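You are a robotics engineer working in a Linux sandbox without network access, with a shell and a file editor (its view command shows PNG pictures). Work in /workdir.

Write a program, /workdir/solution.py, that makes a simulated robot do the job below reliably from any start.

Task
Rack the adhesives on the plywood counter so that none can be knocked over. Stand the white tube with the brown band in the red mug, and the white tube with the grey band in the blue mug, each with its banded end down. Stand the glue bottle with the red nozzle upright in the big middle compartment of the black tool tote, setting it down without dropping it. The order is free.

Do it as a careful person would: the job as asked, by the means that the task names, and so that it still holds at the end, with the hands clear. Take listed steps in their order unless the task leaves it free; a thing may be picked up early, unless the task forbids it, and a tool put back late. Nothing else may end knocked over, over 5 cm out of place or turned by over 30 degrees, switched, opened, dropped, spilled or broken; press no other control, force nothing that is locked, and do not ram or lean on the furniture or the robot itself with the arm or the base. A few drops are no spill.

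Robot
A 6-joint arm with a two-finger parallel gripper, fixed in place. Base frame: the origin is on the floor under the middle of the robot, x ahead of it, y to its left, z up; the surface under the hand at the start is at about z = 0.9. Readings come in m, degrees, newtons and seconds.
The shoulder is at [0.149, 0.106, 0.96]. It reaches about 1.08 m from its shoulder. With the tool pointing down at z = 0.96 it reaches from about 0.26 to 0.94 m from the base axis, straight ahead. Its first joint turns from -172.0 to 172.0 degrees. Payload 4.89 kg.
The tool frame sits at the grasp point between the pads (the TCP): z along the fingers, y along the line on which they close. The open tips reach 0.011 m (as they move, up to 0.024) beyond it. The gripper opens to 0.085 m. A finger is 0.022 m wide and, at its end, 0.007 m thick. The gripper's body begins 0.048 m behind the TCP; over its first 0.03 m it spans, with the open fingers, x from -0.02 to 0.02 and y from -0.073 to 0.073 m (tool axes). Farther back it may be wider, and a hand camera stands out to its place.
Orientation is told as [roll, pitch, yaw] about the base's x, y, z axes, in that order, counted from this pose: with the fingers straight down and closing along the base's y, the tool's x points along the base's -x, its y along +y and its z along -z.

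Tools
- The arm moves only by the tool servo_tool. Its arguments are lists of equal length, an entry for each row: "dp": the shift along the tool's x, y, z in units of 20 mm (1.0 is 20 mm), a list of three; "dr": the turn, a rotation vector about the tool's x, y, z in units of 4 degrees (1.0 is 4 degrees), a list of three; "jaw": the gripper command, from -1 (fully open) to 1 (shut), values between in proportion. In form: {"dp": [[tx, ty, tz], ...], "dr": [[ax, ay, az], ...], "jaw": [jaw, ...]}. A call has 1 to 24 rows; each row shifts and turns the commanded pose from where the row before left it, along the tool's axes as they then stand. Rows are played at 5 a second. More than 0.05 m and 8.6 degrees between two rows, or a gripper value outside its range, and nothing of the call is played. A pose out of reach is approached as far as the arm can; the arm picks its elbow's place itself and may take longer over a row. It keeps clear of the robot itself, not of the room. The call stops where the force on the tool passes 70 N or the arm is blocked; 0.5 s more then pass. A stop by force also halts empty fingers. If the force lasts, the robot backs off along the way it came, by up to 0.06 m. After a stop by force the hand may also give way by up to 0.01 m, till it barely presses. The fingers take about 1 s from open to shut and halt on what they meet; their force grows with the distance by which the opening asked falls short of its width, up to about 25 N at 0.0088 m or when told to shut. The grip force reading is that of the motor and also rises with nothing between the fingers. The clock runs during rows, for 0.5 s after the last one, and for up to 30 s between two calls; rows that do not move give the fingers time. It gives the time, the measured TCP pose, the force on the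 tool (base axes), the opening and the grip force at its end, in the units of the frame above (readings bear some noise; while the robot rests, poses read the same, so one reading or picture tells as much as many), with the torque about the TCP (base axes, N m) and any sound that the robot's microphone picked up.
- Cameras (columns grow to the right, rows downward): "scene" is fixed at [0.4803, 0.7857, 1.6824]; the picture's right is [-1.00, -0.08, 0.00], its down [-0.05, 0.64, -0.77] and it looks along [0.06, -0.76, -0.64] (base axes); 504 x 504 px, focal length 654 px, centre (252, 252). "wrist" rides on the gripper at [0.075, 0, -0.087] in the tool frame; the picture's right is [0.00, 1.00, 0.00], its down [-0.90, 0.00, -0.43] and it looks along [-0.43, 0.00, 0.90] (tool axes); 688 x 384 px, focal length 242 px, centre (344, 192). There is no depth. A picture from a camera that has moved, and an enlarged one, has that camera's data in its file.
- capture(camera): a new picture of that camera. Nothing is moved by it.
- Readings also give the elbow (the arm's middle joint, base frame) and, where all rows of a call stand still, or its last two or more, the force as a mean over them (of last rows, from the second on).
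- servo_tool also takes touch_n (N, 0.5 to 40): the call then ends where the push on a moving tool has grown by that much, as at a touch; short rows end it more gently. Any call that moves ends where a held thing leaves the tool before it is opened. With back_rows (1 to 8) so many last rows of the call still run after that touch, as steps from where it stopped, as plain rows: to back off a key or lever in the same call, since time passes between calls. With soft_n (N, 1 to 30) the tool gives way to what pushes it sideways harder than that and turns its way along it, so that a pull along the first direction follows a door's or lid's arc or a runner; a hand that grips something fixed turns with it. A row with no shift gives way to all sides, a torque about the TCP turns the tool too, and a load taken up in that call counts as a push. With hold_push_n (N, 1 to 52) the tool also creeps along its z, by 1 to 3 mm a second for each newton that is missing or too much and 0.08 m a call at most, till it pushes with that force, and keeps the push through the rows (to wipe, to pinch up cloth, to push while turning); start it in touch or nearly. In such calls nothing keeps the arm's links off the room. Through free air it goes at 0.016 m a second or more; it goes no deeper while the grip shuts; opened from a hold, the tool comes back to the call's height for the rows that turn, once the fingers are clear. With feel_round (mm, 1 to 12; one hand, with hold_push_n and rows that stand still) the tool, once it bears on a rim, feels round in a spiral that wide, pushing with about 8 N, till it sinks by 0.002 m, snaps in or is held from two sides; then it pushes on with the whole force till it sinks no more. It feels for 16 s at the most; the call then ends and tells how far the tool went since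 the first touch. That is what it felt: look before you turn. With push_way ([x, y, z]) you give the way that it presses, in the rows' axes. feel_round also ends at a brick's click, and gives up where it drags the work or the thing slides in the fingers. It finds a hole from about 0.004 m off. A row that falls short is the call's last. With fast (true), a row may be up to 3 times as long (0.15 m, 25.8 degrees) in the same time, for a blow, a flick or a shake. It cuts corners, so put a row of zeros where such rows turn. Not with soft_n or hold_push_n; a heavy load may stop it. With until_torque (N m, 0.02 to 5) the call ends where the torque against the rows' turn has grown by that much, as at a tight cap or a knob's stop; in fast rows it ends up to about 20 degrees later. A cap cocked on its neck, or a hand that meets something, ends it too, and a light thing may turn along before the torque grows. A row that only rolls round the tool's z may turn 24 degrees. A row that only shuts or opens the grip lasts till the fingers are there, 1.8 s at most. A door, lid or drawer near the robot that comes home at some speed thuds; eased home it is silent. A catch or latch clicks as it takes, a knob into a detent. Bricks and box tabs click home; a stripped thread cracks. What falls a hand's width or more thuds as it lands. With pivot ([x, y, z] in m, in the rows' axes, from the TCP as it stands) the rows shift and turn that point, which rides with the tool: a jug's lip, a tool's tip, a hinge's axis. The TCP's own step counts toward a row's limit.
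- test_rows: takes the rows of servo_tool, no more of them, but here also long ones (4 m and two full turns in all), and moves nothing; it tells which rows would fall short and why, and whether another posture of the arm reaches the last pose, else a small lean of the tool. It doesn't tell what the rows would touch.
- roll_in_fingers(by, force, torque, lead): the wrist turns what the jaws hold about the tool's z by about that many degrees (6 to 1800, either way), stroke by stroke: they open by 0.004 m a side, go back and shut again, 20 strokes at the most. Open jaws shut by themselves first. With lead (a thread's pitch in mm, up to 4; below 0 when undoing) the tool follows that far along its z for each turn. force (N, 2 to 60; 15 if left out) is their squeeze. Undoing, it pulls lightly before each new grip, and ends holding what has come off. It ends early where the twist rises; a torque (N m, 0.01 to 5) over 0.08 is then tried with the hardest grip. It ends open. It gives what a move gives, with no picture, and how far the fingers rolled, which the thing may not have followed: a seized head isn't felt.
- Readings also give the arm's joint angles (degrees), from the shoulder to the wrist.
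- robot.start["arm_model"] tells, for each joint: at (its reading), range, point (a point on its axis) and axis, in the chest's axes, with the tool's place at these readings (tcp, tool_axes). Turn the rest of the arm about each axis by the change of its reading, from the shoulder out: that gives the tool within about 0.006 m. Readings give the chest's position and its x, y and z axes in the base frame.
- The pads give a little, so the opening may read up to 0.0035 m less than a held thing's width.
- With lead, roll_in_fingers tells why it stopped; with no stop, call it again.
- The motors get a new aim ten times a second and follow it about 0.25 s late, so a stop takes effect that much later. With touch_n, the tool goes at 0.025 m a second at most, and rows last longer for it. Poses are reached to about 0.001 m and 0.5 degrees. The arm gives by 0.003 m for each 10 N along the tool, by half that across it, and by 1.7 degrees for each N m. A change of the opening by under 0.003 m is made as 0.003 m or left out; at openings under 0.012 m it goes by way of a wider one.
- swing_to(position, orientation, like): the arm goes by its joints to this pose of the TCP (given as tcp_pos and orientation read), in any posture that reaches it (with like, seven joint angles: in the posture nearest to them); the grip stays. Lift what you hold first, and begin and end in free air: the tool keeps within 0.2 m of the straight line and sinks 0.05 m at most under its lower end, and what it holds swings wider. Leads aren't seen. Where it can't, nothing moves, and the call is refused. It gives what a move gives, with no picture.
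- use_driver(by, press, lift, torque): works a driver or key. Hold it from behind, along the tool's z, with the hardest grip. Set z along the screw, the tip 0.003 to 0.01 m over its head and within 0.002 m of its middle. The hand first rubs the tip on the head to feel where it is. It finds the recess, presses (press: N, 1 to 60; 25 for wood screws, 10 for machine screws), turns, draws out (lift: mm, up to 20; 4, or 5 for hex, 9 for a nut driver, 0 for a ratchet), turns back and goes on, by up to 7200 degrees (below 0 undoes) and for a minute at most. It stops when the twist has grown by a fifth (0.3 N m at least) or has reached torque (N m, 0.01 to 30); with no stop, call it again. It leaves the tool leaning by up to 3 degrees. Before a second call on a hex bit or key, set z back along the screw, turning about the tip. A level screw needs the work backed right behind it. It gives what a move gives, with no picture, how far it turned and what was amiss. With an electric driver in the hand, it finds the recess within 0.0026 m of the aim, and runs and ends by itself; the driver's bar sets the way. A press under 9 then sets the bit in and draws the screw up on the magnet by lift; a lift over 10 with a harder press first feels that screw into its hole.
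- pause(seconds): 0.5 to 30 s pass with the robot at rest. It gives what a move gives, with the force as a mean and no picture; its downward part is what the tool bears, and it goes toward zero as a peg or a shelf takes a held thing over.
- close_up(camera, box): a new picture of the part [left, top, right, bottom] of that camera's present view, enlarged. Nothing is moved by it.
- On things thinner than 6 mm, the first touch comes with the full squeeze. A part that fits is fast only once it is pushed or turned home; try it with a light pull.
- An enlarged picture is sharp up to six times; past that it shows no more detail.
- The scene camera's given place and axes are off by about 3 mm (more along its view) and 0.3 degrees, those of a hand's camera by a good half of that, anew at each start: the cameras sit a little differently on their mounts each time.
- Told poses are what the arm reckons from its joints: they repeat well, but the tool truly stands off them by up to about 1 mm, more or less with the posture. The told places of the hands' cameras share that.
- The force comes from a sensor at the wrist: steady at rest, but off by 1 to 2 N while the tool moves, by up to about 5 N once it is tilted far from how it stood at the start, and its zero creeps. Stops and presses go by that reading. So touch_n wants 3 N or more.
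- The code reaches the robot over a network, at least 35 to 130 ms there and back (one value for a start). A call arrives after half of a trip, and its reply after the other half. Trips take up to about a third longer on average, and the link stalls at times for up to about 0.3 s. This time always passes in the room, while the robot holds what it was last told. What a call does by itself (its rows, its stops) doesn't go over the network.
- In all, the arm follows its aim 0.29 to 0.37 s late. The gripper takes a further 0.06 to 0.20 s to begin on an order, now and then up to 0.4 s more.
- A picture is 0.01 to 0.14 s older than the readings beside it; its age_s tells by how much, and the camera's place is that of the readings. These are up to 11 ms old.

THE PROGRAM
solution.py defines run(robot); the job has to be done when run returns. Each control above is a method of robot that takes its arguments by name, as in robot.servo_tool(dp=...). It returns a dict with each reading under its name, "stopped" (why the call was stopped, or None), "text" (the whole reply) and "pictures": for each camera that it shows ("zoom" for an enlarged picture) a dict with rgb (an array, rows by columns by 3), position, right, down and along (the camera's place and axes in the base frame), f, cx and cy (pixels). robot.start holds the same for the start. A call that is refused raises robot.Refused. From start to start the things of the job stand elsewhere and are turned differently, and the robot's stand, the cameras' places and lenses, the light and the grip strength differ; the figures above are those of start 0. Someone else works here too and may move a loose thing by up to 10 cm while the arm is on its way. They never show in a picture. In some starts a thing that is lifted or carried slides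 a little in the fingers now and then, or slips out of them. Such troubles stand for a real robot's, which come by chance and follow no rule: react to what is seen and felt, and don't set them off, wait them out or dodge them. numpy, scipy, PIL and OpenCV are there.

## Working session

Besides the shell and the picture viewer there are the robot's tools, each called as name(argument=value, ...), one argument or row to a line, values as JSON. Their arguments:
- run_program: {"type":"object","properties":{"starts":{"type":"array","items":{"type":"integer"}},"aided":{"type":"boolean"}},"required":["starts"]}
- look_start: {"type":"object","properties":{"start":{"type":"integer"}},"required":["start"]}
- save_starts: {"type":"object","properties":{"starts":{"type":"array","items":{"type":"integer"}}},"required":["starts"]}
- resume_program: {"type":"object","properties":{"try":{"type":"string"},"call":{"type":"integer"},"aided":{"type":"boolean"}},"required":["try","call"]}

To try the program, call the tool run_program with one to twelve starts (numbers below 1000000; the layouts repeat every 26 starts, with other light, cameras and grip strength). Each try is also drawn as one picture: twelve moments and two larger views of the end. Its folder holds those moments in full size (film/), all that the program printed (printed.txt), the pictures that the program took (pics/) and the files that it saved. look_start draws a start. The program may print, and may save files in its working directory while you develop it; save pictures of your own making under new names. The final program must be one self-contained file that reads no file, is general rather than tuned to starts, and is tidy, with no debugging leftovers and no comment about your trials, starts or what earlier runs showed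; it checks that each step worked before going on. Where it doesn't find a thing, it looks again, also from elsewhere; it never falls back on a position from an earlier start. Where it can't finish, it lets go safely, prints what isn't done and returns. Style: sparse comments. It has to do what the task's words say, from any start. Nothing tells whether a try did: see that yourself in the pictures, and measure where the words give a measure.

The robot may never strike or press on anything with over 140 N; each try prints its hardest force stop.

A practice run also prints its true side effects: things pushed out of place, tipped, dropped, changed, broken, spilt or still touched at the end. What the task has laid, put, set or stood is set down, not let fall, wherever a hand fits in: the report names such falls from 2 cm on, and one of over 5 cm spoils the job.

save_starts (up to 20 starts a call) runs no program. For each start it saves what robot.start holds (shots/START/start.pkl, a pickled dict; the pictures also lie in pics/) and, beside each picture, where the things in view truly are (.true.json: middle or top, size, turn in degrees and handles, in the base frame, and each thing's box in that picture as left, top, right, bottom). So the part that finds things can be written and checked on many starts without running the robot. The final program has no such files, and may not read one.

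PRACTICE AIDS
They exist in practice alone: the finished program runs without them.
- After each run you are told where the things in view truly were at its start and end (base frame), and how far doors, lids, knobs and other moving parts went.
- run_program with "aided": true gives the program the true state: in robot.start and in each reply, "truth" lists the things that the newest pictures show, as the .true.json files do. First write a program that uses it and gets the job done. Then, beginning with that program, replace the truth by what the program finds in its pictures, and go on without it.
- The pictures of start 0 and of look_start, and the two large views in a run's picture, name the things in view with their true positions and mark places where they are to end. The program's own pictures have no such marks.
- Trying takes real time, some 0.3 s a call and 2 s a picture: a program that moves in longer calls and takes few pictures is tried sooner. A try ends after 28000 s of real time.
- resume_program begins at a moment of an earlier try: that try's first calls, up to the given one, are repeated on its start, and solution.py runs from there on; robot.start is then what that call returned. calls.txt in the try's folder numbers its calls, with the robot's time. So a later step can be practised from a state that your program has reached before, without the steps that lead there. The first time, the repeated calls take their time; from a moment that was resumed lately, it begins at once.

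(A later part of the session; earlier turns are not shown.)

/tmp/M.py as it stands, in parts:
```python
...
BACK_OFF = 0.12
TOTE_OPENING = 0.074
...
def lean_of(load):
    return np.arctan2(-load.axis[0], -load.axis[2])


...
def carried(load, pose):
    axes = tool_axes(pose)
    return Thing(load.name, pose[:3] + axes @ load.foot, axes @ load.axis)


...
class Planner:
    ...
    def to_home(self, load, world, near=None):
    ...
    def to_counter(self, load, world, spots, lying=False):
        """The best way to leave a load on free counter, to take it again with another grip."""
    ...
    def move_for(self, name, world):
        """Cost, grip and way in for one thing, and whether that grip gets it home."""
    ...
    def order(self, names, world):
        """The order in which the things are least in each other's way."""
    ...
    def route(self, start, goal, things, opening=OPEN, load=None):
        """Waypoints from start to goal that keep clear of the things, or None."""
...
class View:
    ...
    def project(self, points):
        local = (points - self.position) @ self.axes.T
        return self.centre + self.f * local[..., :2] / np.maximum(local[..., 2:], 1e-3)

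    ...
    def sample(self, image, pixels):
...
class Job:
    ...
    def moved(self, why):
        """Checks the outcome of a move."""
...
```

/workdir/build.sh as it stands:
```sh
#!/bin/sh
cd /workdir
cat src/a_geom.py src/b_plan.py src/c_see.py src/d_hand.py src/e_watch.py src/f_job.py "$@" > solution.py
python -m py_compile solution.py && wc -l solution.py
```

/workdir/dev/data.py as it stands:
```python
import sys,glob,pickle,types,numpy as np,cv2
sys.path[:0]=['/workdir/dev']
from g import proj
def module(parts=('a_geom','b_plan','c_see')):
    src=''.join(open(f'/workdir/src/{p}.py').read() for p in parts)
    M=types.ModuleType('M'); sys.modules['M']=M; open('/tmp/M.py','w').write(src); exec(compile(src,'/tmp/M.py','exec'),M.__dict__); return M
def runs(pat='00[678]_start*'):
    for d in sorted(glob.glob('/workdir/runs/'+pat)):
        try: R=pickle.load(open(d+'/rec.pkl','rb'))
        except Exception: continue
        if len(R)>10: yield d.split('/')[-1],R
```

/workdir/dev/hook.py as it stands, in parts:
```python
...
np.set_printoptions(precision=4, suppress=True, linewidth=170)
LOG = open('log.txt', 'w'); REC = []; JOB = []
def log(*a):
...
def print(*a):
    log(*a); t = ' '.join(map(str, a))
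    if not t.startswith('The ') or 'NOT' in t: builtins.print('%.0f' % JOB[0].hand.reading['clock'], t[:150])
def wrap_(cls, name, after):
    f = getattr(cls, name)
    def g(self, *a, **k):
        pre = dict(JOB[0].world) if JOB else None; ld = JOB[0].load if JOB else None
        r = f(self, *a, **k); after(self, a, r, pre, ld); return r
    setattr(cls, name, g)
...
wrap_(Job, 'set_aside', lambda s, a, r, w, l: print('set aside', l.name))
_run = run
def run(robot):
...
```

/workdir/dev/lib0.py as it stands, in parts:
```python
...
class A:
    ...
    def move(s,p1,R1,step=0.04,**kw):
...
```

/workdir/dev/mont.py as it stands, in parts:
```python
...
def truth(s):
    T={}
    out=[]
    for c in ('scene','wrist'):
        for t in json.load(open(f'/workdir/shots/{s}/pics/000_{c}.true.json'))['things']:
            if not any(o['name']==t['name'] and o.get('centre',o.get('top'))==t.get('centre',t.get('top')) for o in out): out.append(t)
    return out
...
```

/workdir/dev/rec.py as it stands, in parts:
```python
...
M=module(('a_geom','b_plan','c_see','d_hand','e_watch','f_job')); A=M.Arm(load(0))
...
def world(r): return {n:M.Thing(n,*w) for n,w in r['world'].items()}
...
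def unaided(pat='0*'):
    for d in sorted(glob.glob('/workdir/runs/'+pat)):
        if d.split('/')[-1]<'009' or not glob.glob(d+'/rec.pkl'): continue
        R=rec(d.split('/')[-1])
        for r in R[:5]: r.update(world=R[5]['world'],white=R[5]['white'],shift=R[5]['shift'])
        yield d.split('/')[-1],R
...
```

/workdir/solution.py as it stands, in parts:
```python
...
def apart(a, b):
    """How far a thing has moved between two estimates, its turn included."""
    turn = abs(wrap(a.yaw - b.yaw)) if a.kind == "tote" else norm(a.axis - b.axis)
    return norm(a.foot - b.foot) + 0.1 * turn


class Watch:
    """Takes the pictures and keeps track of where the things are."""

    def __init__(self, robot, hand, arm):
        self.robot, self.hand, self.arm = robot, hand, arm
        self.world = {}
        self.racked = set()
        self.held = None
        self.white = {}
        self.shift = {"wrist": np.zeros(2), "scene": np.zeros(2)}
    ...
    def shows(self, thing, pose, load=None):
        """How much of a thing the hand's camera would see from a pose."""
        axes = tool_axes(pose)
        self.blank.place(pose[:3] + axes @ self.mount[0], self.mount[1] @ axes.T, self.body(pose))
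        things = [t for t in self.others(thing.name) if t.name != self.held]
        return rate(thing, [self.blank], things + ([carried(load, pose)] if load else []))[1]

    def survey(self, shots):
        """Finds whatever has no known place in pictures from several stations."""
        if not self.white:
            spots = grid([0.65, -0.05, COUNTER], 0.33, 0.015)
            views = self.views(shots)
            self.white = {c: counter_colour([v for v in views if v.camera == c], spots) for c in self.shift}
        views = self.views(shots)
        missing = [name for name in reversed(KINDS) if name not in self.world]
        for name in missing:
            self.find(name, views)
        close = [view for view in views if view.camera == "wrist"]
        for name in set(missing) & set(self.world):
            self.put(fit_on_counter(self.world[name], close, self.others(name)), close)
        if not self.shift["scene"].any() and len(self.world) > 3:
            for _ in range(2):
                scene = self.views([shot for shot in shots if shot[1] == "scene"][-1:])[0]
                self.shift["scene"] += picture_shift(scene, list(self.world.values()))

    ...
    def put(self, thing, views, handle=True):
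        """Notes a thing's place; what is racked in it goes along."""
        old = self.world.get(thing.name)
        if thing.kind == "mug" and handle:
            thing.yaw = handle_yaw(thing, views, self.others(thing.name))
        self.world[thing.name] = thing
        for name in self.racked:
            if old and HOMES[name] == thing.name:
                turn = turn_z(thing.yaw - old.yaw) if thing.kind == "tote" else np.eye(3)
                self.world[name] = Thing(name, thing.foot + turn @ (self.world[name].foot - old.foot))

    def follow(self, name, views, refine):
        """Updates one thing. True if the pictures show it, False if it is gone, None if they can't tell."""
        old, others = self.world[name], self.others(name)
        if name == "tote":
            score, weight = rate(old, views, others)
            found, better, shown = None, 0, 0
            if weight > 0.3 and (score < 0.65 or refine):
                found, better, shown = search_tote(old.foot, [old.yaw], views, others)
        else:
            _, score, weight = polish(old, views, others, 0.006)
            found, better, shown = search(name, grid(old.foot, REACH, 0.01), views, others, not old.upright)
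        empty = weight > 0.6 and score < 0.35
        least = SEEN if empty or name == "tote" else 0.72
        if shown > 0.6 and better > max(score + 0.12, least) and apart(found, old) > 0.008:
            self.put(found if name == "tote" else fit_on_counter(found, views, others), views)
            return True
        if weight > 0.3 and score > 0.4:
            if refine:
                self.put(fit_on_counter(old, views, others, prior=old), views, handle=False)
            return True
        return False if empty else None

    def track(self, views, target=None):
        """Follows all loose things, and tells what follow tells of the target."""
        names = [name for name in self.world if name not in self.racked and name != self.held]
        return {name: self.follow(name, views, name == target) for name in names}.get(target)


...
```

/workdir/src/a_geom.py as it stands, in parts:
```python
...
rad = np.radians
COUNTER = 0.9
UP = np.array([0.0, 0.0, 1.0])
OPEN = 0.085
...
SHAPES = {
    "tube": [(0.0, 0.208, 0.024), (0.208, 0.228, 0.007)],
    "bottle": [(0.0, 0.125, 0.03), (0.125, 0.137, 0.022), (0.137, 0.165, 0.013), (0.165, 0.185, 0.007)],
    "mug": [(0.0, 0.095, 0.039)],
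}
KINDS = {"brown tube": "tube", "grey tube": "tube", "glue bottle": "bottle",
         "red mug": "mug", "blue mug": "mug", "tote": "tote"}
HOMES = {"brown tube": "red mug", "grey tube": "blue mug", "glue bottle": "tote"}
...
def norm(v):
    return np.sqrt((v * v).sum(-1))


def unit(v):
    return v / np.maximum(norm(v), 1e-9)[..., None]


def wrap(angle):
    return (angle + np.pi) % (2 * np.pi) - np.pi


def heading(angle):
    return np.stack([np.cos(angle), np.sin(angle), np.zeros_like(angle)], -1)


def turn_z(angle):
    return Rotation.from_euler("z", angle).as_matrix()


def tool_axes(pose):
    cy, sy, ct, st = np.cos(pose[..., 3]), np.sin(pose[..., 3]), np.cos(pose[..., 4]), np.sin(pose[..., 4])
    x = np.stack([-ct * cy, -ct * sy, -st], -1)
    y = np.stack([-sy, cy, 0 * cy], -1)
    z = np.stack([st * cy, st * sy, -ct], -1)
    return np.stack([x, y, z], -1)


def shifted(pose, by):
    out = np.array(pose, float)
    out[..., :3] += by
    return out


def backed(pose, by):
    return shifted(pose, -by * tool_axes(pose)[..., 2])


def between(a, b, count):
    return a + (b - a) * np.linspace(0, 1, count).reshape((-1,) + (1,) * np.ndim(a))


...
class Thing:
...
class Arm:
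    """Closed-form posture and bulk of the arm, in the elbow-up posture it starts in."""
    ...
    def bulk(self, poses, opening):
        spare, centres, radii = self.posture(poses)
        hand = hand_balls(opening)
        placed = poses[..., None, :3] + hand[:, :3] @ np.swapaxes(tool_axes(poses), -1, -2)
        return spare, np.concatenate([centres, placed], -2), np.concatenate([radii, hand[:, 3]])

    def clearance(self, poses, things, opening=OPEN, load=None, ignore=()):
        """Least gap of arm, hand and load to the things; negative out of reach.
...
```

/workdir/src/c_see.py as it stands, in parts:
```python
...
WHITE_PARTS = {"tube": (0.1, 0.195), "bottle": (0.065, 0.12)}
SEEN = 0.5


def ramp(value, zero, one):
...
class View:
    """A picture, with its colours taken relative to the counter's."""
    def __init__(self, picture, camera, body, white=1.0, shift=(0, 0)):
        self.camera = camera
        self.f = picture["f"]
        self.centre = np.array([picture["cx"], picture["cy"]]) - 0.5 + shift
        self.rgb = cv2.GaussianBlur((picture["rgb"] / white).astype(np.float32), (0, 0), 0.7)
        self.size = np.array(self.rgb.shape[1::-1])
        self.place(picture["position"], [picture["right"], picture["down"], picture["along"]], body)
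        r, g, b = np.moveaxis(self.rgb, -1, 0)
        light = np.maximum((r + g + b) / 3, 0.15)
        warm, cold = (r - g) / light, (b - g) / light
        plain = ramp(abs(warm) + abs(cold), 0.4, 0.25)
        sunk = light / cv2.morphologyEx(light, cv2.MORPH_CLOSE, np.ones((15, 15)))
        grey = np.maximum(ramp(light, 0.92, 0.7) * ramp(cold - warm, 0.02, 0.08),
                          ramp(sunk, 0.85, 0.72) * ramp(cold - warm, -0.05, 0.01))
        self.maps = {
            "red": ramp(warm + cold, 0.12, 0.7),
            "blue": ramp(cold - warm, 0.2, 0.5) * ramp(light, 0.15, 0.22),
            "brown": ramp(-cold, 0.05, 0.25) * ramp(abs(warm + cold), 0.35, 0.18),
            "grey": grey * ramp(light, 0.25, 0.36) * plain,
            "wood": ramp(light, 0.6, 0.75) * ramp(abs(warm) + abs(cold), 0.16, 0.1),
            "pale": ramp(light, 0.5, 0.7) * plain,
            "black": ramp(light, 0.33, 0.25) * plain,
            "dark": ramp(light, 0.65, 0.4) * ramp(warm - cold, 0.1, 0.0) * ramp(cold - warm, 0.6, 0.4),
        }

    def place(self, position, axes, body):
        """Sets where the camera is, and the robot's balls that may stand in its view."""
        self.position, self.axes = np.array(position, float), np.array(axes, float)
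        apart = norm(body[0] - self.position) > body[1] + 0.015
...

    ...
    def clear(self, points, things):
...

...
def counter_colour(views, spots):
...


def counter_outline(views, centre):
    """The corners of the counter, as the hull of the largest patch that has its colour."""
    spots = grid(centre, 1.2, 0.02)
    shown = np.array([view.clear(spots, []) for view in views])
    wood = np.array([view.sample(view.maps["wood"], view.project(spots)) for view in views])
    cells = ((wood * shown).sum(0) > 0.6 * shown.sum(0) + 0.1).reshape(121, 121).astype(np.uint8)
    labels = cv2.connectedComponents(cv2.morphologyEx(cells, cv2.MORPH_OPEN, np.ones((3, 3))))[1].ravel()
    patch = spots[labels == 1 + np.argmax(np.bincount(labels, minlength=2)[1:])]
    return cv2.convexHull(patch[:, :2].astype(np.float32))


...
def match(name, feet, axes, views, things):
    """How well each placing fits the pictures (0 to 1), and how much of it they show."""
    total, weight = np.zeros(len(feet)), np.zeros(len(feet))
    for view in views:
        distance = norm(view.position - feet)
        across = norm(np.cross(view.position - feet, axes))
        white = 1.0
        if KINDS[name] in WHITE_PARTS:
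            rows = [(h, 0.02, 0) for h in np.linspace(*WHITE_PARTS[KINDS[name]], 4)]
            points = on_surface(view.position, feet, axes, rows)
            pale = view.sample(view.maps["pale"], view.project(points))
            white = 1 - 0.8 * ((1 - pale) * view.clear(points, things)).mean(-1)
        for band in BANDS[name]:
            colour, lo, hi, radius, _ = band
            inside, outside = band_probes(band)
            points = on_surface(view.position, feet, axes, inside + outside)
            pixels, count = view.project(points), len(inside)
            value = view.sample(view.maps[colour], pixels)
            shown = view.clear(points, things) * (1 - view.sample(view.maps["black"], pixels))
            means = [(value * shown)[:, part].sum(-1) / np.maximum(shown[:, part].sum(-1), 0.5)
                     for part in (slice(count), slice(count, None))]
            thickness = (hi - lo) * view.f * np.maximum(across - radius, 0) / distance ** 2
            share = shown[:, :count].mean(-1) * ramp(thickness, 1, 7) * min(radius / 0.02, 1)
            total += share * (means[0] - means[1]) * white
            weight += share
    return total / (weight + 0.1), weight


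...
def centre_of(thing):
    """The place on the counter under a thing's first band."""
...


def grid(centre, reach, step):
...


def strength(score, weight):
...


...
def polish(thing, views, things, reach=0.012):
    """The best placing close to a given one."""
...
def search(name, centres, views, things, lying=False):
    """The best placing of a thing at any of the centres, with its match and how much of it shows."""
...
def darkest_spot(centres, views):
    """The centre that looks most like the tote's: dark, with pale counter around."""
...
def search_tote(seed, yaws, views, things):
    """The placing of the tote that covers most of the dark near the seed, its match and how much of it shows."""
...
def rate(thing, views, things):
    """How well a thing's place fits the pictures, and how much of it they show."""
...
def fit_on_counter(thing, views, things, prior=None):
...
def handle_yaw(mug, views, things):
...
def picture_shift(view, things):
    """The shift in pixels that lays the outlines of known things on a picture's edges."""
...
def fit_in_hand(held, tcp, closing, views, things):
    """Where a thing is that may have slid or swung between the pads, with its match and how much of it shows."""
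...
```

```bash
cd /workdir && cat > src/d_hand.py <<'EOF'


class Hand:
    """Moves the tool and keeps the newest readings. A move gives the reason why it stopped, or None."""

    def __init__(self, robot):
        self.robot = robot
        self.reading = robot.start
        self.jaw = -1.0

    @property
    def axes(self):
        turn = Rotation.from_euler("xyz", self.reading["orientation"], degrees=True).as_matrix()
        return turn @ np.diag([-1.0, 1.0, -1.0])

    @property
    def pose(self):
        x, y, z = self.reading["tcp_pos"]
        axes, bearing = self.axes, np.arctan2(y, x)
        yaw = bearing + wrap(np.arctan2(-axes[0, 1], axes[1, 1]) - bearing)
        return np.array([x, y, z, yaw, np.arctan2(-axes[2, 0], -axes[2, 2])])

    @property
    def width(self):
        return self.reading["grip_width"]

    def play(self, poses, **options):
        for first in range(0, len(poses), 24):
            at, axes, dp, dr = self.pose[:3], self.axes, [], []
            for pose in poses[first:first + 24]:
                shift = (pose[:3] - at) @ axes
                turn = Rotation.from_matrix(axes.T @ tool_axes(pose)).as_rotvec(degrees=True)
                share = 1 / max(1, norm(shift) / 0.045, norm(turn) / 8)
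                dp.append((share * shift / 0.02).tolist())
                dr.append((share * turn / 4).tolist())
                at, axes = at + share * axes @ shift, axes @ Rotation.from_rotvec(rad(share * turn)).as_matrix()
            self.reading = self.robot.servo_tool(dp=dp, dr=dr, jaw=[self.jaw] * len(dp), **options)
            if self.reading["stopped"]:
                return self.reading["stopped"]
            if norm((self.pose - pose) * [1, 1, 1, 0.2, 0.2]) > 0.025:
                return "the arm fell short"
        return None

    def glide(self, goal, step=0.03):
        """A straight move that starts and ends softly."""
        start = self.pose
        rows = max(norm(goal[:3] - start[:3]) / step, norm(goal[3:] - start[3:]) / rad(6))
        parts = int(rows / 20) + 1
        count = int(np.ceil(rows / parts)) + 3
        speed = np.minimum(np.minimum(np.arange(1, count + 1), np.arange(count, 0, -1)), 3.0)
        share = np.cumsum(speed)[:, None] / speed.sum()
        stops = between(start, goal, parts + 1)
        for a, b in zip(stops, stops[1:]):
            why = self.play(a + (b - a) * share)
            if why:
                return why
        return None

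    def settle(self, goal):
        for _ in range(2):
            error = goal - self.pose
            if norm(error[:3]) < 0.0012 and norm(error[3:]) < rad(0.5):
                break
            why = self.play([goal, goal])
            if why:
                return why
        return None

    def feel(self, goal, step):
        """A straight move that ends at a touch."""
        start = self.pose
        count = int(np.ceil(norm(goal[:3] - start[:3]) / step))
        return self.play(between(start, goal, max(count, 1) + 1)[1:], touch_n=4)

    def grip(self, opening):
        self.jaw = float(np.clip(1 - 2 * opening / OPEN, -1, 1))
        self.reading = self.robot.servo_tool(dp=[[0, 0, 0]], dr=[[0, 0, 0]], jaw=[self.jaw])

    def rest(self, seconds):
        self.reading = self.robot.pause(seconds=seconds)
EOF
cat > src/e_watch.py <<'EOF'


def apart(a, b):
    """How far a thing has moved between two estimates, its turn included."""
    turn = abs(wrap(a.yaw - b.yaw)) if a.kind == "tote" else norm(a.axis - b.axis)
    return norm(a.foot - b.foot) + 0.1 * turn


class Watch:
    """Takes the pictures and keeps track of where the things are."""

    def __init__(self, robot, hand, arm):
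        self.robot, self.hand, self.arm = robot, hand, arm
        self.world = {}
        self.racked, self.displaced = set(), set()
        self.held = None
        self.decoys = []
        self.counter = None
        self.white = {"wrist": 1.0, "scene": 1.0}
        self.shift = {"wrist": np.zeros(2), "scene": np.zeros(2)}
        picture = robot.start["pictures"]["wrist"]
        self.blank = View({**picture, "rgb": np.ones(picture["rgb"].shape)}, "wrist", self.body(hand.pose))
        self.mount = (self.blank.position - hand.pose[:3]) @ hand.axes, self.blank.axes @ hand.axes

    def body(self, pose):
        return self.arm.bulk(pose, self.hand.width)[1:]

    def others(self, name):
        return [thing for thing in self.world.values() if thing.name != name]

    def spots(self, step, centre=None, reach=1.2):
        """Places on the counter where something could be."""
        spots = grid(np.append(self.arm.base[:2], COUNTER) if centre is None else centre, reach, step)
        spots = spots[norm(spots[:, :2] - self.arm.base[:2]) < 1.2]
        for decoy in self.decoys:
            spots = spots[norm(spots - decoy) > 0.03]
        sides = np.roll(self.counter, -1, 0) - self.counter
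        return spots[((spots[:, None, :2] - self.counter) * sides[:, ::-1] * [-1, 1]).sum(-1).min(-1) > 0]

    def shoot(self, cameras=BOTH):
        body = self.body(self.hand.pose)
        return [(self.robot.capture(camera=camera)["pictures"][camera], camera, body) for camera in cameras]

    def views(self, shots):
        return [View(*shot, self.white[shot[1]], self.shift[shot[1]]) for shot in shots]

    def look(self, cameras=BOTH):
        return self.views(self.shoot(cameras))

    def shows(self, thing, pose, load=None):
        """How much of a thing the hand's camera would see from a pose."""
        axes = tool_axes(pose)
        self.blank.place(pose[:3] + axes @ self.mount[0], self.mount[1] @ axes.T, self.body(pose))
        things = [t for t in self.others(thing.name) if t.name != self.held]
        return rate(thing, [self.blank], things + ([carried(load, pose)] if load else []))[1]

    def survey(self, shots):
        """Finds whatever has no known place in pictures from several stations."""
        if self.counter is None:
            ahead = np.array([0.65, -0.05, COUNTER])
            views = self.views(shots)
            self.white = {c: counter_colour([v for v in views if v.camera == c], grid(ahead, 0.33, 0.015)) for c in BOTH}
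            self.counter = counter_outline(self.views(shots), ahead)
        views = self.views(shots)
        close = [view for view in views if view.camera == "wrist"]
        missing = [name for name in reversed(KINDS) if name not in self.world]
        for name in missing:
            self.find(name, views)
        for name in missing:
            if name in self.world:
                self.note(fit_on_counter(self.world[name], close, self.others(name)), close)
        if not self.shift["scene"].any() and len(self.world) > 3:
            for _ in range(2):
                scene = self.views([shot for shot in shots if shot[1] == "scene"][-1:])[0]
                self.shift["scene"] += picture_shift(scene, list(self.world.values()))

    def find(self, name, views):
        others = self.others(name)
        if name == "tote":
            found = [search_tote(darkest_spot(self.spots(0.03), views), rad(np.arange(0, 360, 45)), views, others)]
        else:
            found = [search(name, self.spots(0.01), views, others)]
            if name in HOMES and strength(*found[0][1:]) < 0.7:
                found.append(search(name, self.spots(0.015), views, others, lying=True))
        thing, score, weight = max(found, key=lambda result: strength(*result[1:]))
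        if strength(score, weight) > 0.45:
            self.note(fit_on_counter(thing, views, others), views)

    def note(self, thing, views=None):
        """Notes a thing's place; what is racked in it goes along."""
        old = self.world.get(thing.name)
        if thing.kind == "mug" and views:
            thing.yaw = handle_yaw(thing, views, self.others(thing.name))
        self.world[thing.name] = thing
        for name in self.racked:
            if HOMES[name] == thing.name and old:
                turn = turn_z(thing.yaw - old.yaw) if thing.kind == "tote" else np.eye(3)
                self.world[name] = Thing(name, thing.foot + turn @ (self.world[name].foot - old.foot))

    def forget(self, name):
        """Gives up a thing's place, and that of what is racked in it."""
        for lost in [name] + [other for other in self.racked if HOMES[other] == name]:
            self.world.pop(lost, None)
            self.racked.discard(lost)

    def follow(self, name, views, refine):
        """Updates one thing. True if the pictures show it, False if it is gone, None if they can't tell."""
        old, others = self.world[name], self.others(name)
        if name == "tote":
            score, weight = rate(old, views, others)
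            found, better, shown = None, 0, 0
            if weight > 0.3 and (score < 0.65 or refine):
                found, better, shown = search_tote(old.foot, [old.yaw], views, others)
        else:
            _, score, weight = polish(old, views, others, 0.006)
            found, better, shown = search(name, self.spots(0.01, centre_of(old), 0.12), views, others, not old.upright)
        empty = weight > 0.6 and score < 0.35
        least = SEEN if empty or name == "tote" else 0.72
        if shown > 0.6 and better > max(score + 0.12, least) and apart(found, old) > 0.008:
            self.note(fit_on_counter(found, views, others), views)
            self.displaced.add(name)
            return True
        if weight > 0.3 and score > 0.4:
            if refine:
                self.note(fit_on_counter(old, views, others, None if name in self.displaced else old))
            return True
        return False if empty else None

    def track(self, views, target=None):
        """Follows all loose things, and tells what follow tells of the target."""
        names = [name for name in self.world if name not in self.racked and name != self.held]
        return {name: self.follow(name, views, name == target) for name in names}.get(target)

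    def out_of_home(self, name, views):
        """Whether the pictures show that a racked thing doesn't stand where it was left."""
        thing, others = self.world[name], self.others(name)
        if thing.kind == "bottle":
            _, score, weight = polish(thing, views, others)
            return weight > 0.4 and score < 0.3
        spots = self.spots(0.015, centre_of(thing), 0.24)
        return any(strength(*search(name, spots, views, others, lying)[1:]) > 0.68 for lying in (False, True))
EOF
cat > src/f_job.py <<'EOF'


# Two rounds of places to look from: bearing, distance from the arm's base, height and tilt.
STATIONS = [
    [(30, 0.42, 1.42, 0), (8, 0.45, 1.42, 22), (-10, 0.36, 1.42, -8), (-30, 0.45, 1.42, 22), (-50, 0.44, 1.4, 0)],
    [(-58, 0.5, 1.33, 15), (-35, 0.58, 1.33, 15), (-10, 0.6, 1.33, 15), (15, 0.55, 1.35, 10), (20, 0.38, 1.33, -10)],
]
TRIES = 6


class Trouble(Exception):
    """A step didn't work; the job goes on from a fresh look."""


class Job:
    def __init__(self, robot):
        self.hand = Hand(robot)
        self.arm = Arm(robot.start)
        self.planner = Planner(self.arm)
        self.watch = Watch(robot, self.hand, self.arm)
        self.world, self.racked = self.watch.world, self.watch.racked
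        self.load = self.bias = None
        self.places = {}
        self.tries = dict.fromkeys(HOMES, 0)

    def station(self, bearing, distance, height, tilt):
        return np.r_[self.arm.base[:2] + distance * heading(rad(bearing))[:2], height, rad(bearing), rad(tilt)]

    def obstacles(self):
        return self.watch.others(self.watch.held)

    def after(self, why=None):
        """Checks the outcome of a move."""
        if self.load:
            self.world[self.load.name] = carried(self.load, self.hand.pose)
            if self.hand.width < 0.01:
                raise Trouble(f"the {self.load.name} slipped out")
        if why:
            raise Trouble(why)

    def glide(self, goal, step=0.03):
        self.after(self.hand.glide(goal, step))

    def travel(self, goal):
        way = self.planner.route(self.hand.pose, goal, self.obstacles(), self.hand.width, self.load)
        if way is None:
            raise Trouble("there is no clear way")
        for pose in way:
            self.glide(pose)
        self.after(self.hand.settle(goal))

    def survey(self):
        """Looks for what has no known place, and from other stations for what is then still missing."""
        for stations in STATIONS:
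            if len(self.world) == len(KINDS):
                break
            shots = []
            for k, station in enumerate(stations):
                self.travel(self.station(*station))
                shots += self.watch.shoot(BOTH if k in (1, 4) else WRIST)
            self.watch.survey(shots)
        for name, thing in self.world.items():
            self.places.setdefault(name, thing.foot)

    def lookout(self, thing):
        """A pose near a thing from which the hand's camera sees it well."""
        bearing = self.planner.bearing(thing.foot)
        tilt = lean_of(self.load) if self.load else 0
        poses = np.array([np.r_[thing.foot - back * heading(yaw) + side * heading(yaw + np.pi / 2) + up * UP, yaw, tilt]
                          for yaw in bearing + rad([0, -35, 35, -70, 70]) for back in (0, 0.1, 0.2, 0.32)
                          for side in (-0.12, 0, 0.12) for up in (0.34, 0.46)])
        poses = poses[self.arm.clearance(poses, self.obstacles(), self.hand.width, self.load) > 0.04]
        if not len(poses):
            raise Trouble(f"there is no view of the {thing.name}")
        effort = norm((poses - self.hand.pose) * [1, 1, 1, 0.15, 0]) + norm(poses[:, :3] - thing.foot)
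        return poses[np.argmax([min(self.watch.shows(thing, pose, self.load), 1) for pose in poses] - 0.4 * effort)]

    def check(self, target=None, cameras=BOTH):
        """Looks at the target and the load; tells whether the target shows, and how far anything has moved."""
        before = dict(self.world)
        views = self.watch.look(cameras)
        if self.load:
            self.sense_load(views)
        seen = self.watch.track(views, target)
        return seen, max(apart(self.world[name], thing) for name, thing in before.items())

    def find_again(self, name):
        self.travel(self.lookout(self.world[name]))
        if not self.check(name)[0]:
            self.watch.forget(name)
            raise Trouble(f"the {name} isn't where it was")
        self.watch.displaced.discard(name)

    def seen_load(self, views):
        """The load as the pictures have it, in the tool frame, or None."""
        pose, axes = self.hand.pose, tool_axes(self.hand.pose)
        thing, score, weight = fit_in_hand(carried(self.load, pose), pose[:3], axes[:, 1], views, self.obstacles())
        if score > SEEN and weight > 0.5:
            return Thing(thing.name, (thing.foot - pose[:3]) @ axes, thing.axis @ axes)
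        return None

    def sense_load(self, views):
        seen = self.seen_load(views)
        if seen:
            load = Thing(seen.name, seen.foot - self.bias[0], unit(seen.axis - self.bias[1]))
            if apart(load, self.load) > 0.007:
                self.load = load
                self.after()

    def take(self, name):
        """Picks a thing up, and tells whether this grip gets it home."""
        wary = True
        for _ in range(6):
            cost, load, leg, direct = self.planner.move_for(name, self.world)
            if cost >= 50:
                raise Trouble(f"there is no way to take the {name}")
            self.travel(backed(leg.pose, BACK_OFF))
            seen, there = self.close_in(name, load, leg, wary)
            if there:
                break
            if not seen:
                before = self.world[name]
                self.find_again(name)
                wary = apart(self.world[name], before) > 0.012
        else:
            raise Trouble(f"the {name} doesn't stay put")

        self.hand.grip(0)
        if abs(self.hand.width + 0.001 - 2 * SHAPES[load.kind][0][2]) > 0.005:
            if self.hand.width < 0.01 and not seen:
                self.watch.decoys.append(centre_of(self.world[name]))
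            self.watch.forget(name)
            raise Trouble(f"the grip missed the {name}")
        pose = self.hand.pose
        foot = (self.world[name].foot - pose[:3]) @ tool_axes(pose) * [1, 0, 1]
        self.load, self.watch.held = Thing(name, foot, load.axis), name
        seen = self.seen_load(self.watch.look()) or self.load
        self.bias = seen.foot - foot, seen.axis - load.axis
        self.glide(shifted(pose, 0.025 * UP - 0.008 * heading(self.planner.bearing(pose))), 0.01)
        return direct

    def close_in(self, name, load, leg, wary):
        """Brings the open fingers round a thing by stages; tells whether it shows, and whether they got there."""
        for distance in (BACK_OFF, 0.055, 0):
            if distance < BACK_OFF:
                self.glide(backed(leg.pose, distance), 0.02)
                self.after(self.hand.settle(backed(leg.pose, distance)))
            seen, change = self.check(name, BOTH if distance == BACK_OFF else WRIST)
            if change > 0.012 or wary and (seen is False or seen is None and distance == BACK_OFF):
                self.glide(backed(leg.pose, BACK_OFF), 0.02)
                return seen, False
            leg = self.planner.take(self.world[name], load, self.world, near=leg.pose[3])
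        self.after(self.hand.settle(leg.pose))
        return seen, True

    def lower(self, leg, tolerance):
        """Lowers the load till it touches; tells whether that was at the right height."""
        for height, step in ((0.015, 0.005), (-0.015, 0.002)):
            touch = self.hand.feel(shifted(leg.pose, height * UP), step)
            self.after()
            if touch:
                return self.hand.pose[2] - leg.pose[2] < tolerance
        return False

    def release(self, opening=OPEN):
        self.hand.grip(opening)
        self.load = self.watch.held = None
        self.glide(backed(self.hand.pose, BACK_OFF), 0.02)
        if opening < OPEN:
            self.hand.grip(OPEN)

    def rack(self):
        """Sets the load down in its mug or in the tote."""
        name, home = self.load.name, HOMES[self.load.name]
        near, misses, wary = None, 0, True
        for _ in range(8):
            leg = self.planner.to_home(self.load, self.world, near)
            if leg.cost >= 50 or misses == 3:
                break
            if home in self.watch.displaced or self.watch.shows(self.world[home], leg.clear, self.load) < 0.3:
                self.find_again(home)
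                leg = self.planner.to_home(self.load, self.world, near)
            self.travel(leg.clear)
            near = leg.clear[3]
            seen, change = self.check(home)
            if seen is False and wary:
                self.watch.displaced.add(home)
                wary = False
            if home in self.watch.displaced or change > 0.012:
                continue
            leg = self.planner.to_home(self.load, self.world, near)
            self.travel(leg.clear)
            before = self.world[home]
            if self.lower(leg, 0.008 + 0.004 * misses):
                seen = self.watch.track(self.watch.look(), home)
                if (seen is not False or not wary) and apart(self.world[home], before) < 0.015:
                    self.racked.add(name)
                    self.release(TOTE_OPENING if home == "tote" else OPEN)
                    return
            misses += 1
            self.watch.displaced.add(home)
            self.glide(shifted(leg.clear, 0.02 * UP), 0.02)
        raise Trouble(f"the {name} doesn't go into the {home}")

    def set_aside(self):
        """Leaves the load on free counter, between places where things have stood."""
        pairs = itertools.combinations_with_replacement(self.places.values(), 2)
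        spots = np.array([a + t * (b - a) for a, b in pairs for t in (0.33, 0.67)])
        for attempt in range(4):
            leg = self.planner.to_counter(self.load, self.world, spots, lying=abs(lean_of(self.load)) > rad(80))
            self.travel(leg.clear)
            if self.check()[1] < 0.005 or attempt == 3:
                if self.lower(leg, 0.012) or attempt == 3:
                    break
                self.glide(leg.clear, 0.02)
        self.release()

    def verify(self, names):
        views = self.watch.look()
        self.watch.track(views)
        for name in [name for name in names if self.watch.out_of_home(name, views)]:
            self.watch.forget(name)

    def recover(self):
        """Ends with an empty, open hand in free air."""
        if self.load and self.hand.width >= 0.01:
            self.set_aside()
        elif self.load:
            self.watch.forget(self.load.name)
            self.release()
            self.hand.rest(2)
        elif self.hand.width < OPEN - 0.005:
            self.release()

    def step(self):
        """Racks one thing, or checks the finished work; tells whether there may be more to do."""
        self.survey()
        todo = [name for name, home in HOMES.items()
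                if {name, home} <= self.world.keys() - self.racked and self.tries[name] < TRIES]
        if not todo:
            racked = set(self.racked)
            self.travel(self.station(*STATIONS[0][1]))
            self.verify(racked)
            return self.racked != racked
        name = self.planner.order(todo, self.world)[0][0]
        self.tries[name] += 1
        if self.take(name):
            self.rack()
            self.verify([name])
        else:
            self.set_aside()
        return True

    def work(self):
        self.glide(np.r_[self.hand.pose[:2], 1.38, self.hand.pose[3:]])
        for _ in range(TRIES * len(HOMES)):
            try:
                if not self.step():
                    break
            except Trouble as trouble:
                print(f"Starting over: {trouble}.")
                self.recover()


def run(robot):
    job = Job(robot)
    job.work()
    for name, home in HOMES.items():
        print(f"The {name} is {'' if name in job.racked else 'NOT '}in the {home}.")
EOF
python - <<'EOF'
s=open('/workdir/src/c_see.py').read()
s=s.replace("SEEN = 0.5\n",'SEEN = 0.5\nWRIST, BOTH = ("wrist",), ("wrist", "scene")\n')
s=s.replace("return cv2.convexHull(patch[:, :2].astype(np.float32))","return cv2.convexHull(patch[:, :2].astype(np.float32))[:, 0]")
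s=s.replace('"""The corners of the counter, as the hull of the largest patch that has its colour."""','"""The counter\'s corners, anticlockwise: the hull of the largest patch that has its colour."""')
open('/workdir/src/c_see.py','w').write(s)
EOF
cat > dev/survey_test.py <<'EOF'
from rec import *
from mont import truth
import time,types
np.set_printoptions(precision=0,suppress=True,linewidth=200)
def true_world(s):
    T={}; mugs=[]
    for k in (s%26,s%26+26):
        if k>39: continue
        for t in truth(k):
            n={'panel bond cartridge':'brown tube','silicone cartridge':'grey tube','glue bottle':'glue bottle'}.get(t['name'])
            if n: T[n]=np.array(t['centre'][:2])
            if t['name']=='mug': mugs.append(np.array(t['centre'][:2])-0.0188*M.heading(np.radians(t['yaw']))[:2])
            if t['name']=='tool tote': T['tote']=np.array(t['centre'][:2]) if 'centre' in t else np.array(t['top'][:2])+0.02*M.heading(np.radians(t['yaw']))[:2]
    return T,mugs
def watch(R):
    st=load(0); H=M.Hand(types.SimpleNamespace(start=st)); return M.Watch(H.robot,H,A)
def shots(R): return [(p,c,A.bulk(r['pose'],r['width'])[1:]) for r in R[:5] for c,p in r['pics'].items()]
if __name__=='__main__':
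  for name,R in list(unaided(sys.argv[2]))[int(sys.argv[1])::2]:
    t0=time.time(); W=watch(R); S=shots(R); W.survey(S); dt=time.time()-t0
    T,mugs=true_world(int(name.split('start')[1])); V=W.views(S); out=name[4:]+' %.0fs area %.2f'%(dt,cv2.contourArea(W.counter))
    for n in M.KINDS:
        if n not in W.world: out+=' MISSING '+n; continue
        t=W.world[n]; p=min(mugs,key=lambda m:M.norm(m-t.foot[:2])) if 'mug' in n else T.get(n,t.foot[:2])
        out+=' | %s %.0f %.2f'%(n[:2],M.norm(t.foot[:2]-p)*1000,M.strength(*M.rate(t,V,W.others(n))))
        if n!='tote':
            W.decoys=[t.foot+d for d in M.grid([0,0,0],0.03,0.03)]; o=W.others(n)+[t]*(n in M.HOMES)
            out+='/%.2f'%M.strength(*M.search(n,W.spots(0.01),V,o)[1:])
            if n in M.HOMES: out+='/%.2f'%M.strength(*M.search(n,W.spots(0.015),V,o,True)[1:])
            W.decoys=[]
    print(out,flush=True)
EOF
cd dev; export OMP_NUM_THREADS=1 OPENBLAS_NUM_THREADS=1; (python survey_test.py 0 '0*' >/tmp/a & sleep 2; python survey_test.py 1 '0*' >/tmp/b; wait); cat /tmp/a /tmp/b
```

```text
start20 11s area 1.89 | br 1 0.75/0.43/0.37 | gr 1 0.81/0.30/0.47 | gl 3 0.88/0.18/0.02 | re 1 0.80/0.31 | bl 1 0.86/0.14 | to 0 0.69
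start104 7s area 1.51 | br 2 0.86/0.38/0.44 | gr 1 0.88/0.31/0.48 | gl 4 0.92/0.20/0.12 | re 4 0.81/0.31 | bl 3 0.80/0.13 | to 4 0.65
start106 9s area 1.81 | br 1 0.64/0.33/0.38 | gr 3 0.87/0.31/0.44 | gl 3 0.87/0.18/0.18 | re 4 0.78/0.23 | bl 4 0.83/0.21 | to 5 0.61
start108 5s area 1.36 | br 2 0.89/0.37/0.42 | gr 3 0.88/0.35/0.45 | gl 4 0.85/0.13/0.29 | re 3 0.75/0.30 | bl 2 0.87/0.20 | to 4 0.69
start110 9s area 2.00 | br 1 0.93/0.38/0.35 | gr 1 0.77/0.28/0.43 | gl 2 0.93/0.27/0.23 | re 1 0.77/0.19 | bl 4 0.88/0.18 | to 0 0.72
start22 8s area 1.93 | br 2 0.89/0.39/0.41 | gr 1 0.86/0.33/0.55 | gl 1 0.87/0.20/0.12 | re 1 0.85/0.28 | bl 1 0.90/0.26 | to 2 0.69
start24 14s area 2.01 | br 0 0.86/0.39/0.37 | gr 2 0.86/0.37/0.54 | gl 2 0.93/0.34/0.46 | re 1 0.84/0.32 | bl 1 0.90/0.20 | to 1 0.62
start21 8s area 1.71 | br 4 0.93/0.34/0.37 | gr 3 0.92/0.35/0.49 | gl 2 0.90/0.15/0.24 | re 3 0.84/0.29 | bl 4 0.89/0.23 | to 2 0.72
start105 14s area 2.05 | br 6 0.84/0.36/0.34 | gr 7 0.92/0.39/0.46 | gl 7 0.69/0.14/0.09 | re 5 0.83/0.22 | bl 4 0.86/0.17 | to 7 0.71
start107 13s area 2.00 | br 1 0.93/0.41/0.40 | gr 0 0.80/0.33/0.50 | gl 1 0.86/0.15/0.25 | re 1 0.71/0.28 | bl 1 0.89/0.11 | to 1 0.70
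start109 11s area 2.12 | br 4 0.85/0.36/0.34 | gr 4 0.91/0.30/0.53 | gl 4 0.84/0.23/0.31 | re 2 0.77/0.10 | bl 1 0.90/0.19 | to 0 0.57
start111 10s area 2.17 | br 3 0.89/0.36/0.42 | gr 6 0.93/0.30/0.54 | gl 2 0.85/0.21/0.23 | re 2 0.66/0.32 | bl 2 0.89/0.11 | to 2 0.64
start23 10s area 1.81 | br 4 0.92/0.43/0.44 | gr 5 0.72/0.29/0.42 | gl 4 0.88/0.22/0.08 | re 3 0.85/0.32 | bl 2 0.84/0.08 | to 4 0.62
start25 15s area 2.00 | br 6 0.90/0.39/0.39 | gr 6 0.93/0.35/0.56 | gl 5 0.91/0.18/0.10 | re 3 0.87/0.35 | bl 2 0.91/0.18 | to 4 0.61
```

```bash
cd /workdir && python - <<'EOF'
s=open('src/e_watch.py').read()
s=s.replace("if strength(score, weight) > 0.45:","if strength(score, weight) > (0.47 if thing is None or thing.upright else 0.58):")
s=s.replace("""        if strength(score, weight) > (0.47 if thing is None or thing.upright else 0.58):""","""        if thing and strength(score, weight) > (0.47 if thing.upright else 0.58):""")
open('src/e_watch.py','w').write(s)
h=open('dev/hook.py').read()
h=h.replace("_run = run","""wrap_(Watch, 'out_of_home', lambda s, a, r, w, l: (print if r else log)('out_of_home', a[0], r))
_run = run""")
h=h.replace("builtins.print('%.0f' % JOB[0].hand.reading['clock'], t[:150])","N.append(1); len(N) < 14 and builtins.print('%.0f' % JOB[0].hand.reading['clock'], t[:150])").replace("JOB = []","JOB = []; N = []")
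open('dev/hook.py','w').write(h)
EOF
./build.sh dev/hook.py; cd dev; python - <<'EOF'
from survey_test import *
ims=[]
for name,R in list(unaided())[:12]:
    W=watch(R); S=shots(R); V=W.views(S); ahead=np.array([.65,-.05,.9])
    W.white={c:M.counter_colour([v for v in V if v.camera==c],M.grid(ahead,.33,.015)) for c in M.BOTH}; V=W.views(S); W.counter=M.counter_outline(V,ahead)
    g=M.grid([.65,-.05,.9],1.2,0.008); sh=np.array([v.clear(g,[]) for v in V]); c=np.array([v.sample(v.rgb,v.project(g)) for v in V])
    im=((c*sh[...,None]).sum(0)/np.maximum(sh.sum(0),1)[:,None]*180).clip(0,255).astype(np.uint8).reshape(301,301,3)[::-1,::-1,::-1].copy()
    px=np.stack([(1.15-W.counter[:,1])/.008,(1.85-W.counter[:,0])/.008],1).astype(np.int32); cv2.polylines(im,[px],True,(0,255,0))
    s=W.spots(0.05); 
    for p in s: cv2.circle(im,(int((1.15-p[1])/.008),int((1.85-p[0])/.008)),0,(0,0,255))
    ims.append(im)
cv2.imwrite('a.png',np.vstack([np.hstack(ims[k:k+4]) for k in (0,4,8)]))
EOF
```

```text
1433 solution.py
```

View /workdir/dev/a.png

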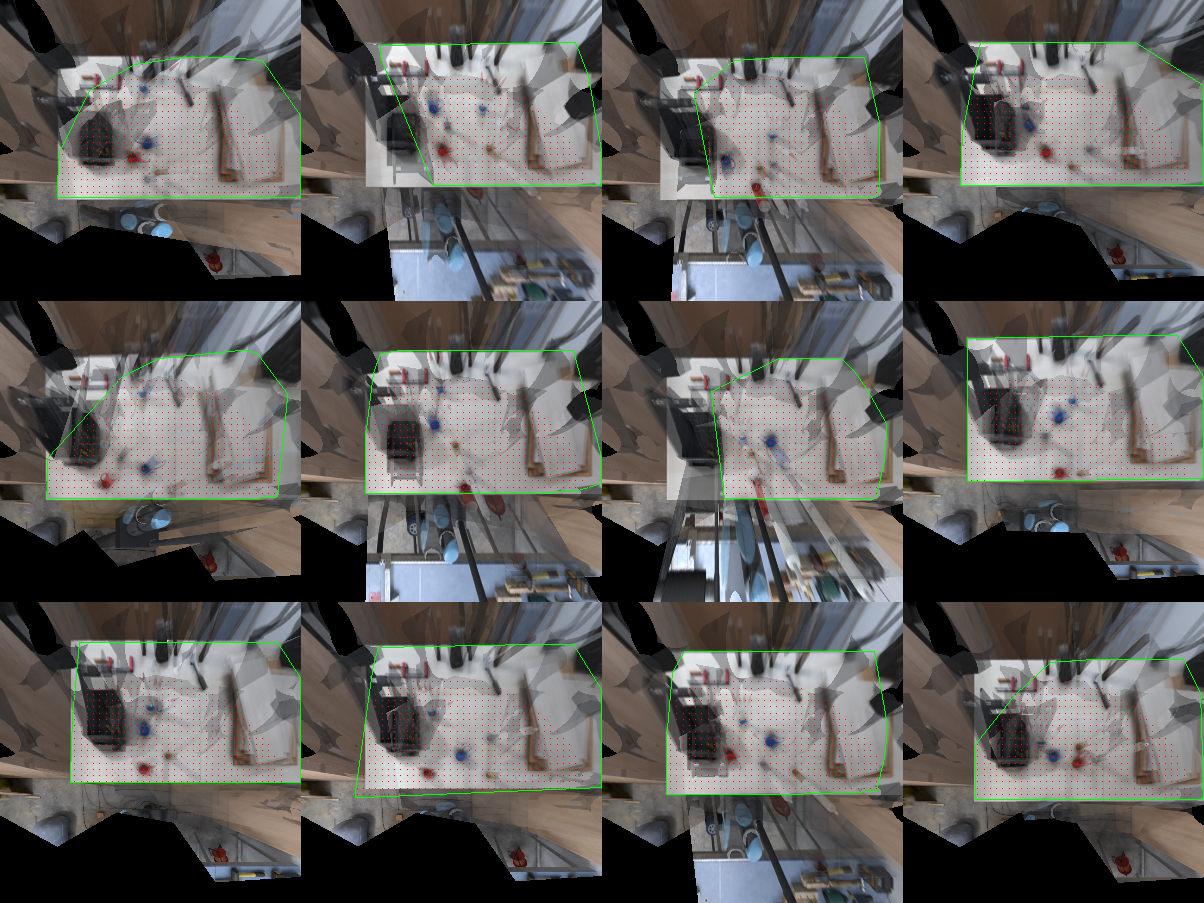

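```bash
cd /workdir && python - <<'EOF'
s=open('src/c_see.py').read()
s=s.replace("return cv2.convexHull(patch[:, :2].astype(np.float32))[:, 0]","return cv2.convexHull(cv2.boxPoints(cv2.minAreaRect(patch[:, :2].astype(np.float32))))[:, 0]")
s=s.replace("the hull of the largest patch that has its colour","a rectangle round the largest patch that has its colour")
s=s.replace("> 0.6 * shown.sum(0) + 0.1)","> 0.4 * shown.sum(0) + 0.1)")
open('src/c_see.py','w').write(s)
s=open('src/e_watch.py').read()
s=s.replace("""            self.counter = counter_outline(self.views(shots), ahead)
        views = self.views(shots)
        close = [view for view in views if view.camera == "wrist"]
""","""        views = self.views(shots)
        close = [view for view in views if view.camera == "wrist"]
        if self.counter is None:
            self.counter = counter_outline(close, ahead)
""").replace("""        if self.counter is None:
            ahead = np.array([0.65, -0.05, COUNTER])
""","""        ahead = np.array([0.65, -0.05, COUNTER])
        if self.counter is None:
""")
open('src/e_watch.py','w').write(s)
EOF
./build.sh dev/hook.py; cd dev; cat > hull.py <<'EOF'
from survey_test import *
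ims=[]
for name,R in list(unaided(sys.argv[1]))[:12]:
    W=watch(R); S=shots(R); V=W.views(S); ahead=np.array([.65,-.05,.9])
    W.white={c:M.counter_colour([v for v in V if v.camera==c],M.grid(ahead,.33,.015)) for c in M.BOTH}; V=[v for v in W.views(S) if v.camera=='wrist']; W.counter=M.counter_outline(V,ahead)
    g=M.grid([.65,-.05,.9],1.2,0.008); sh=np.array([v.clear(g,[]) for v in V]); c=np.array([v.sample(v.rgb,v.project(g)) for v in V])
    im=((c*sh[...,None]).sum(0)/np.maximum(sh.sum(0),1)[:,None]*180).clip(0,255).astype(np.uint8).reshape(301,301,3)[::-1,::-1,::-1].copy()
    px=np.stack([(1.15-W.counter[:,1])/.008,(1.85-W.counter[:,0])/.008],1).astype(np.int32); cv2.polylines(im,[px],True,(0,255,0))
    for p in W.spots(0.05): cv2.circle(im,(int((1.15-p[1])/.008),int((1.85-p[0])/.008)),0,(0,0,255))
    ims.append(im[:250])
ims+=[0*ims[0]]*12
cv2.imwrite('a.png',np.vstack([np.hstack(ims[k:k+4]) for k in (0,4,8)]))
EOF
python hull.py '0*'
```

```text
1434 solution.py
```

View /workdir/dev/a.png

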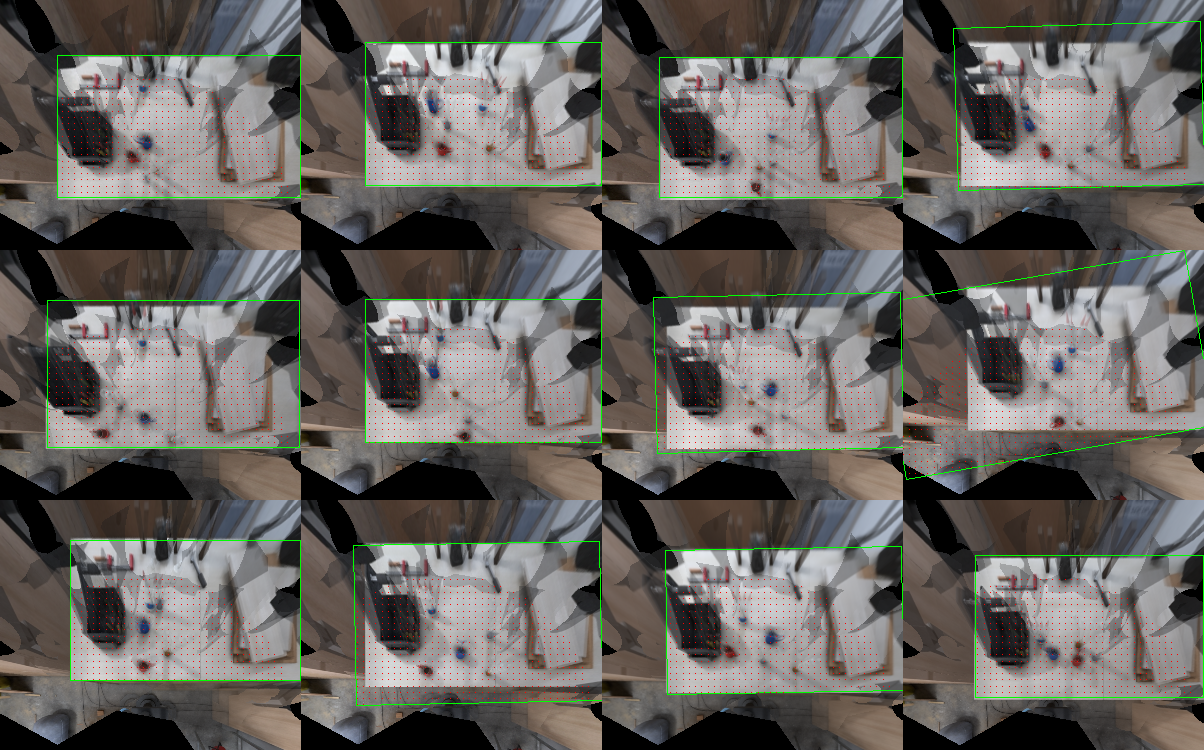

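```bash
cd /workdir && sed -i 's/cv2.MORPH_OPEN, np.ones((3, 3))))\[1\].ravel()/cv2.MORPH_OPEN, np.ones((5, 5))))[1].ravel()/; s/"wood": ramp(light, 0.6, 0.75)/"wood": ramp(light, 0.65, 0.8)/' src/c_see.py && ./build.sh dev/hook.py && cd dev && python - <<'EOF'
from survey_test import *
np.set_printoptions(precision=2)
for name,R in list(unaided()):
    W=watch(R); S=shots(R); V=W.views(S); ahead=np.array([.65,-.05,.9])
    W.white={c:M.counter_colour([v for v in V if v.camera==c],M.grid(ahead,.33,.015)) for c in M.BOTH}; V=[v for v in W.views(S) if v.camera=='wrist']
    print(name,M.counter_outline(V,ahead).ravel())
EOF
```

```text
1434 solution.py
009_start20 [ 0.27 -1.25  1.39 -1.25  1.39  0.69  0.27  0.69]
009_start21 [ 0.37 -1.25  1.51 -1.25  1.51  0.63  0.37  0.63]
010_start104 [ 0.27 -1.25  1.39 -1.25  1.39  0.67  0.27  0.67]
010_start105 [ 0.37 -1.07  1.51 -1.07  1.51  0.67  0.37  0.67]
010_start106 [ 0.27 -0.99  1.41 -0.99  1.41  0.53  0.27  0.53]
010_start107 [ 0.31 -1.13  1.45 -1.13  1.45  0.63  0.31  0.63]
010_start108 [ 0.27 -1.25  1.41 -1.25  1.41  0.63  0.27  0.63]
010_start109 [ 0.41  0.63  0.43 -1.26  1.59 -1.24  1.57  0.64]
010_start110 [ 0.41  0.57  0.41 -1.25  1.53 -1.25  1.53  0.57]
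010_start111 [ 0.33  0.63  0.36 -1.26  1.52 -1.24  1.49  0.65]
010_start22 [ 0.31 -1.13  1.45 -1.13  1.45  0.63  0.31  0.63]
010_start23 [ 0.27 -1.19  1.41 -1.19  1.41  0.57  0.27  0.57]
010_start24 [ 0.29  0.57  0.32 -1.25  1.46 -1.23  1.43  0.59]
010_start25 [ 0.33  0.59  0.33 -1.25  1.47 -1.25  1.47  0.59]
```

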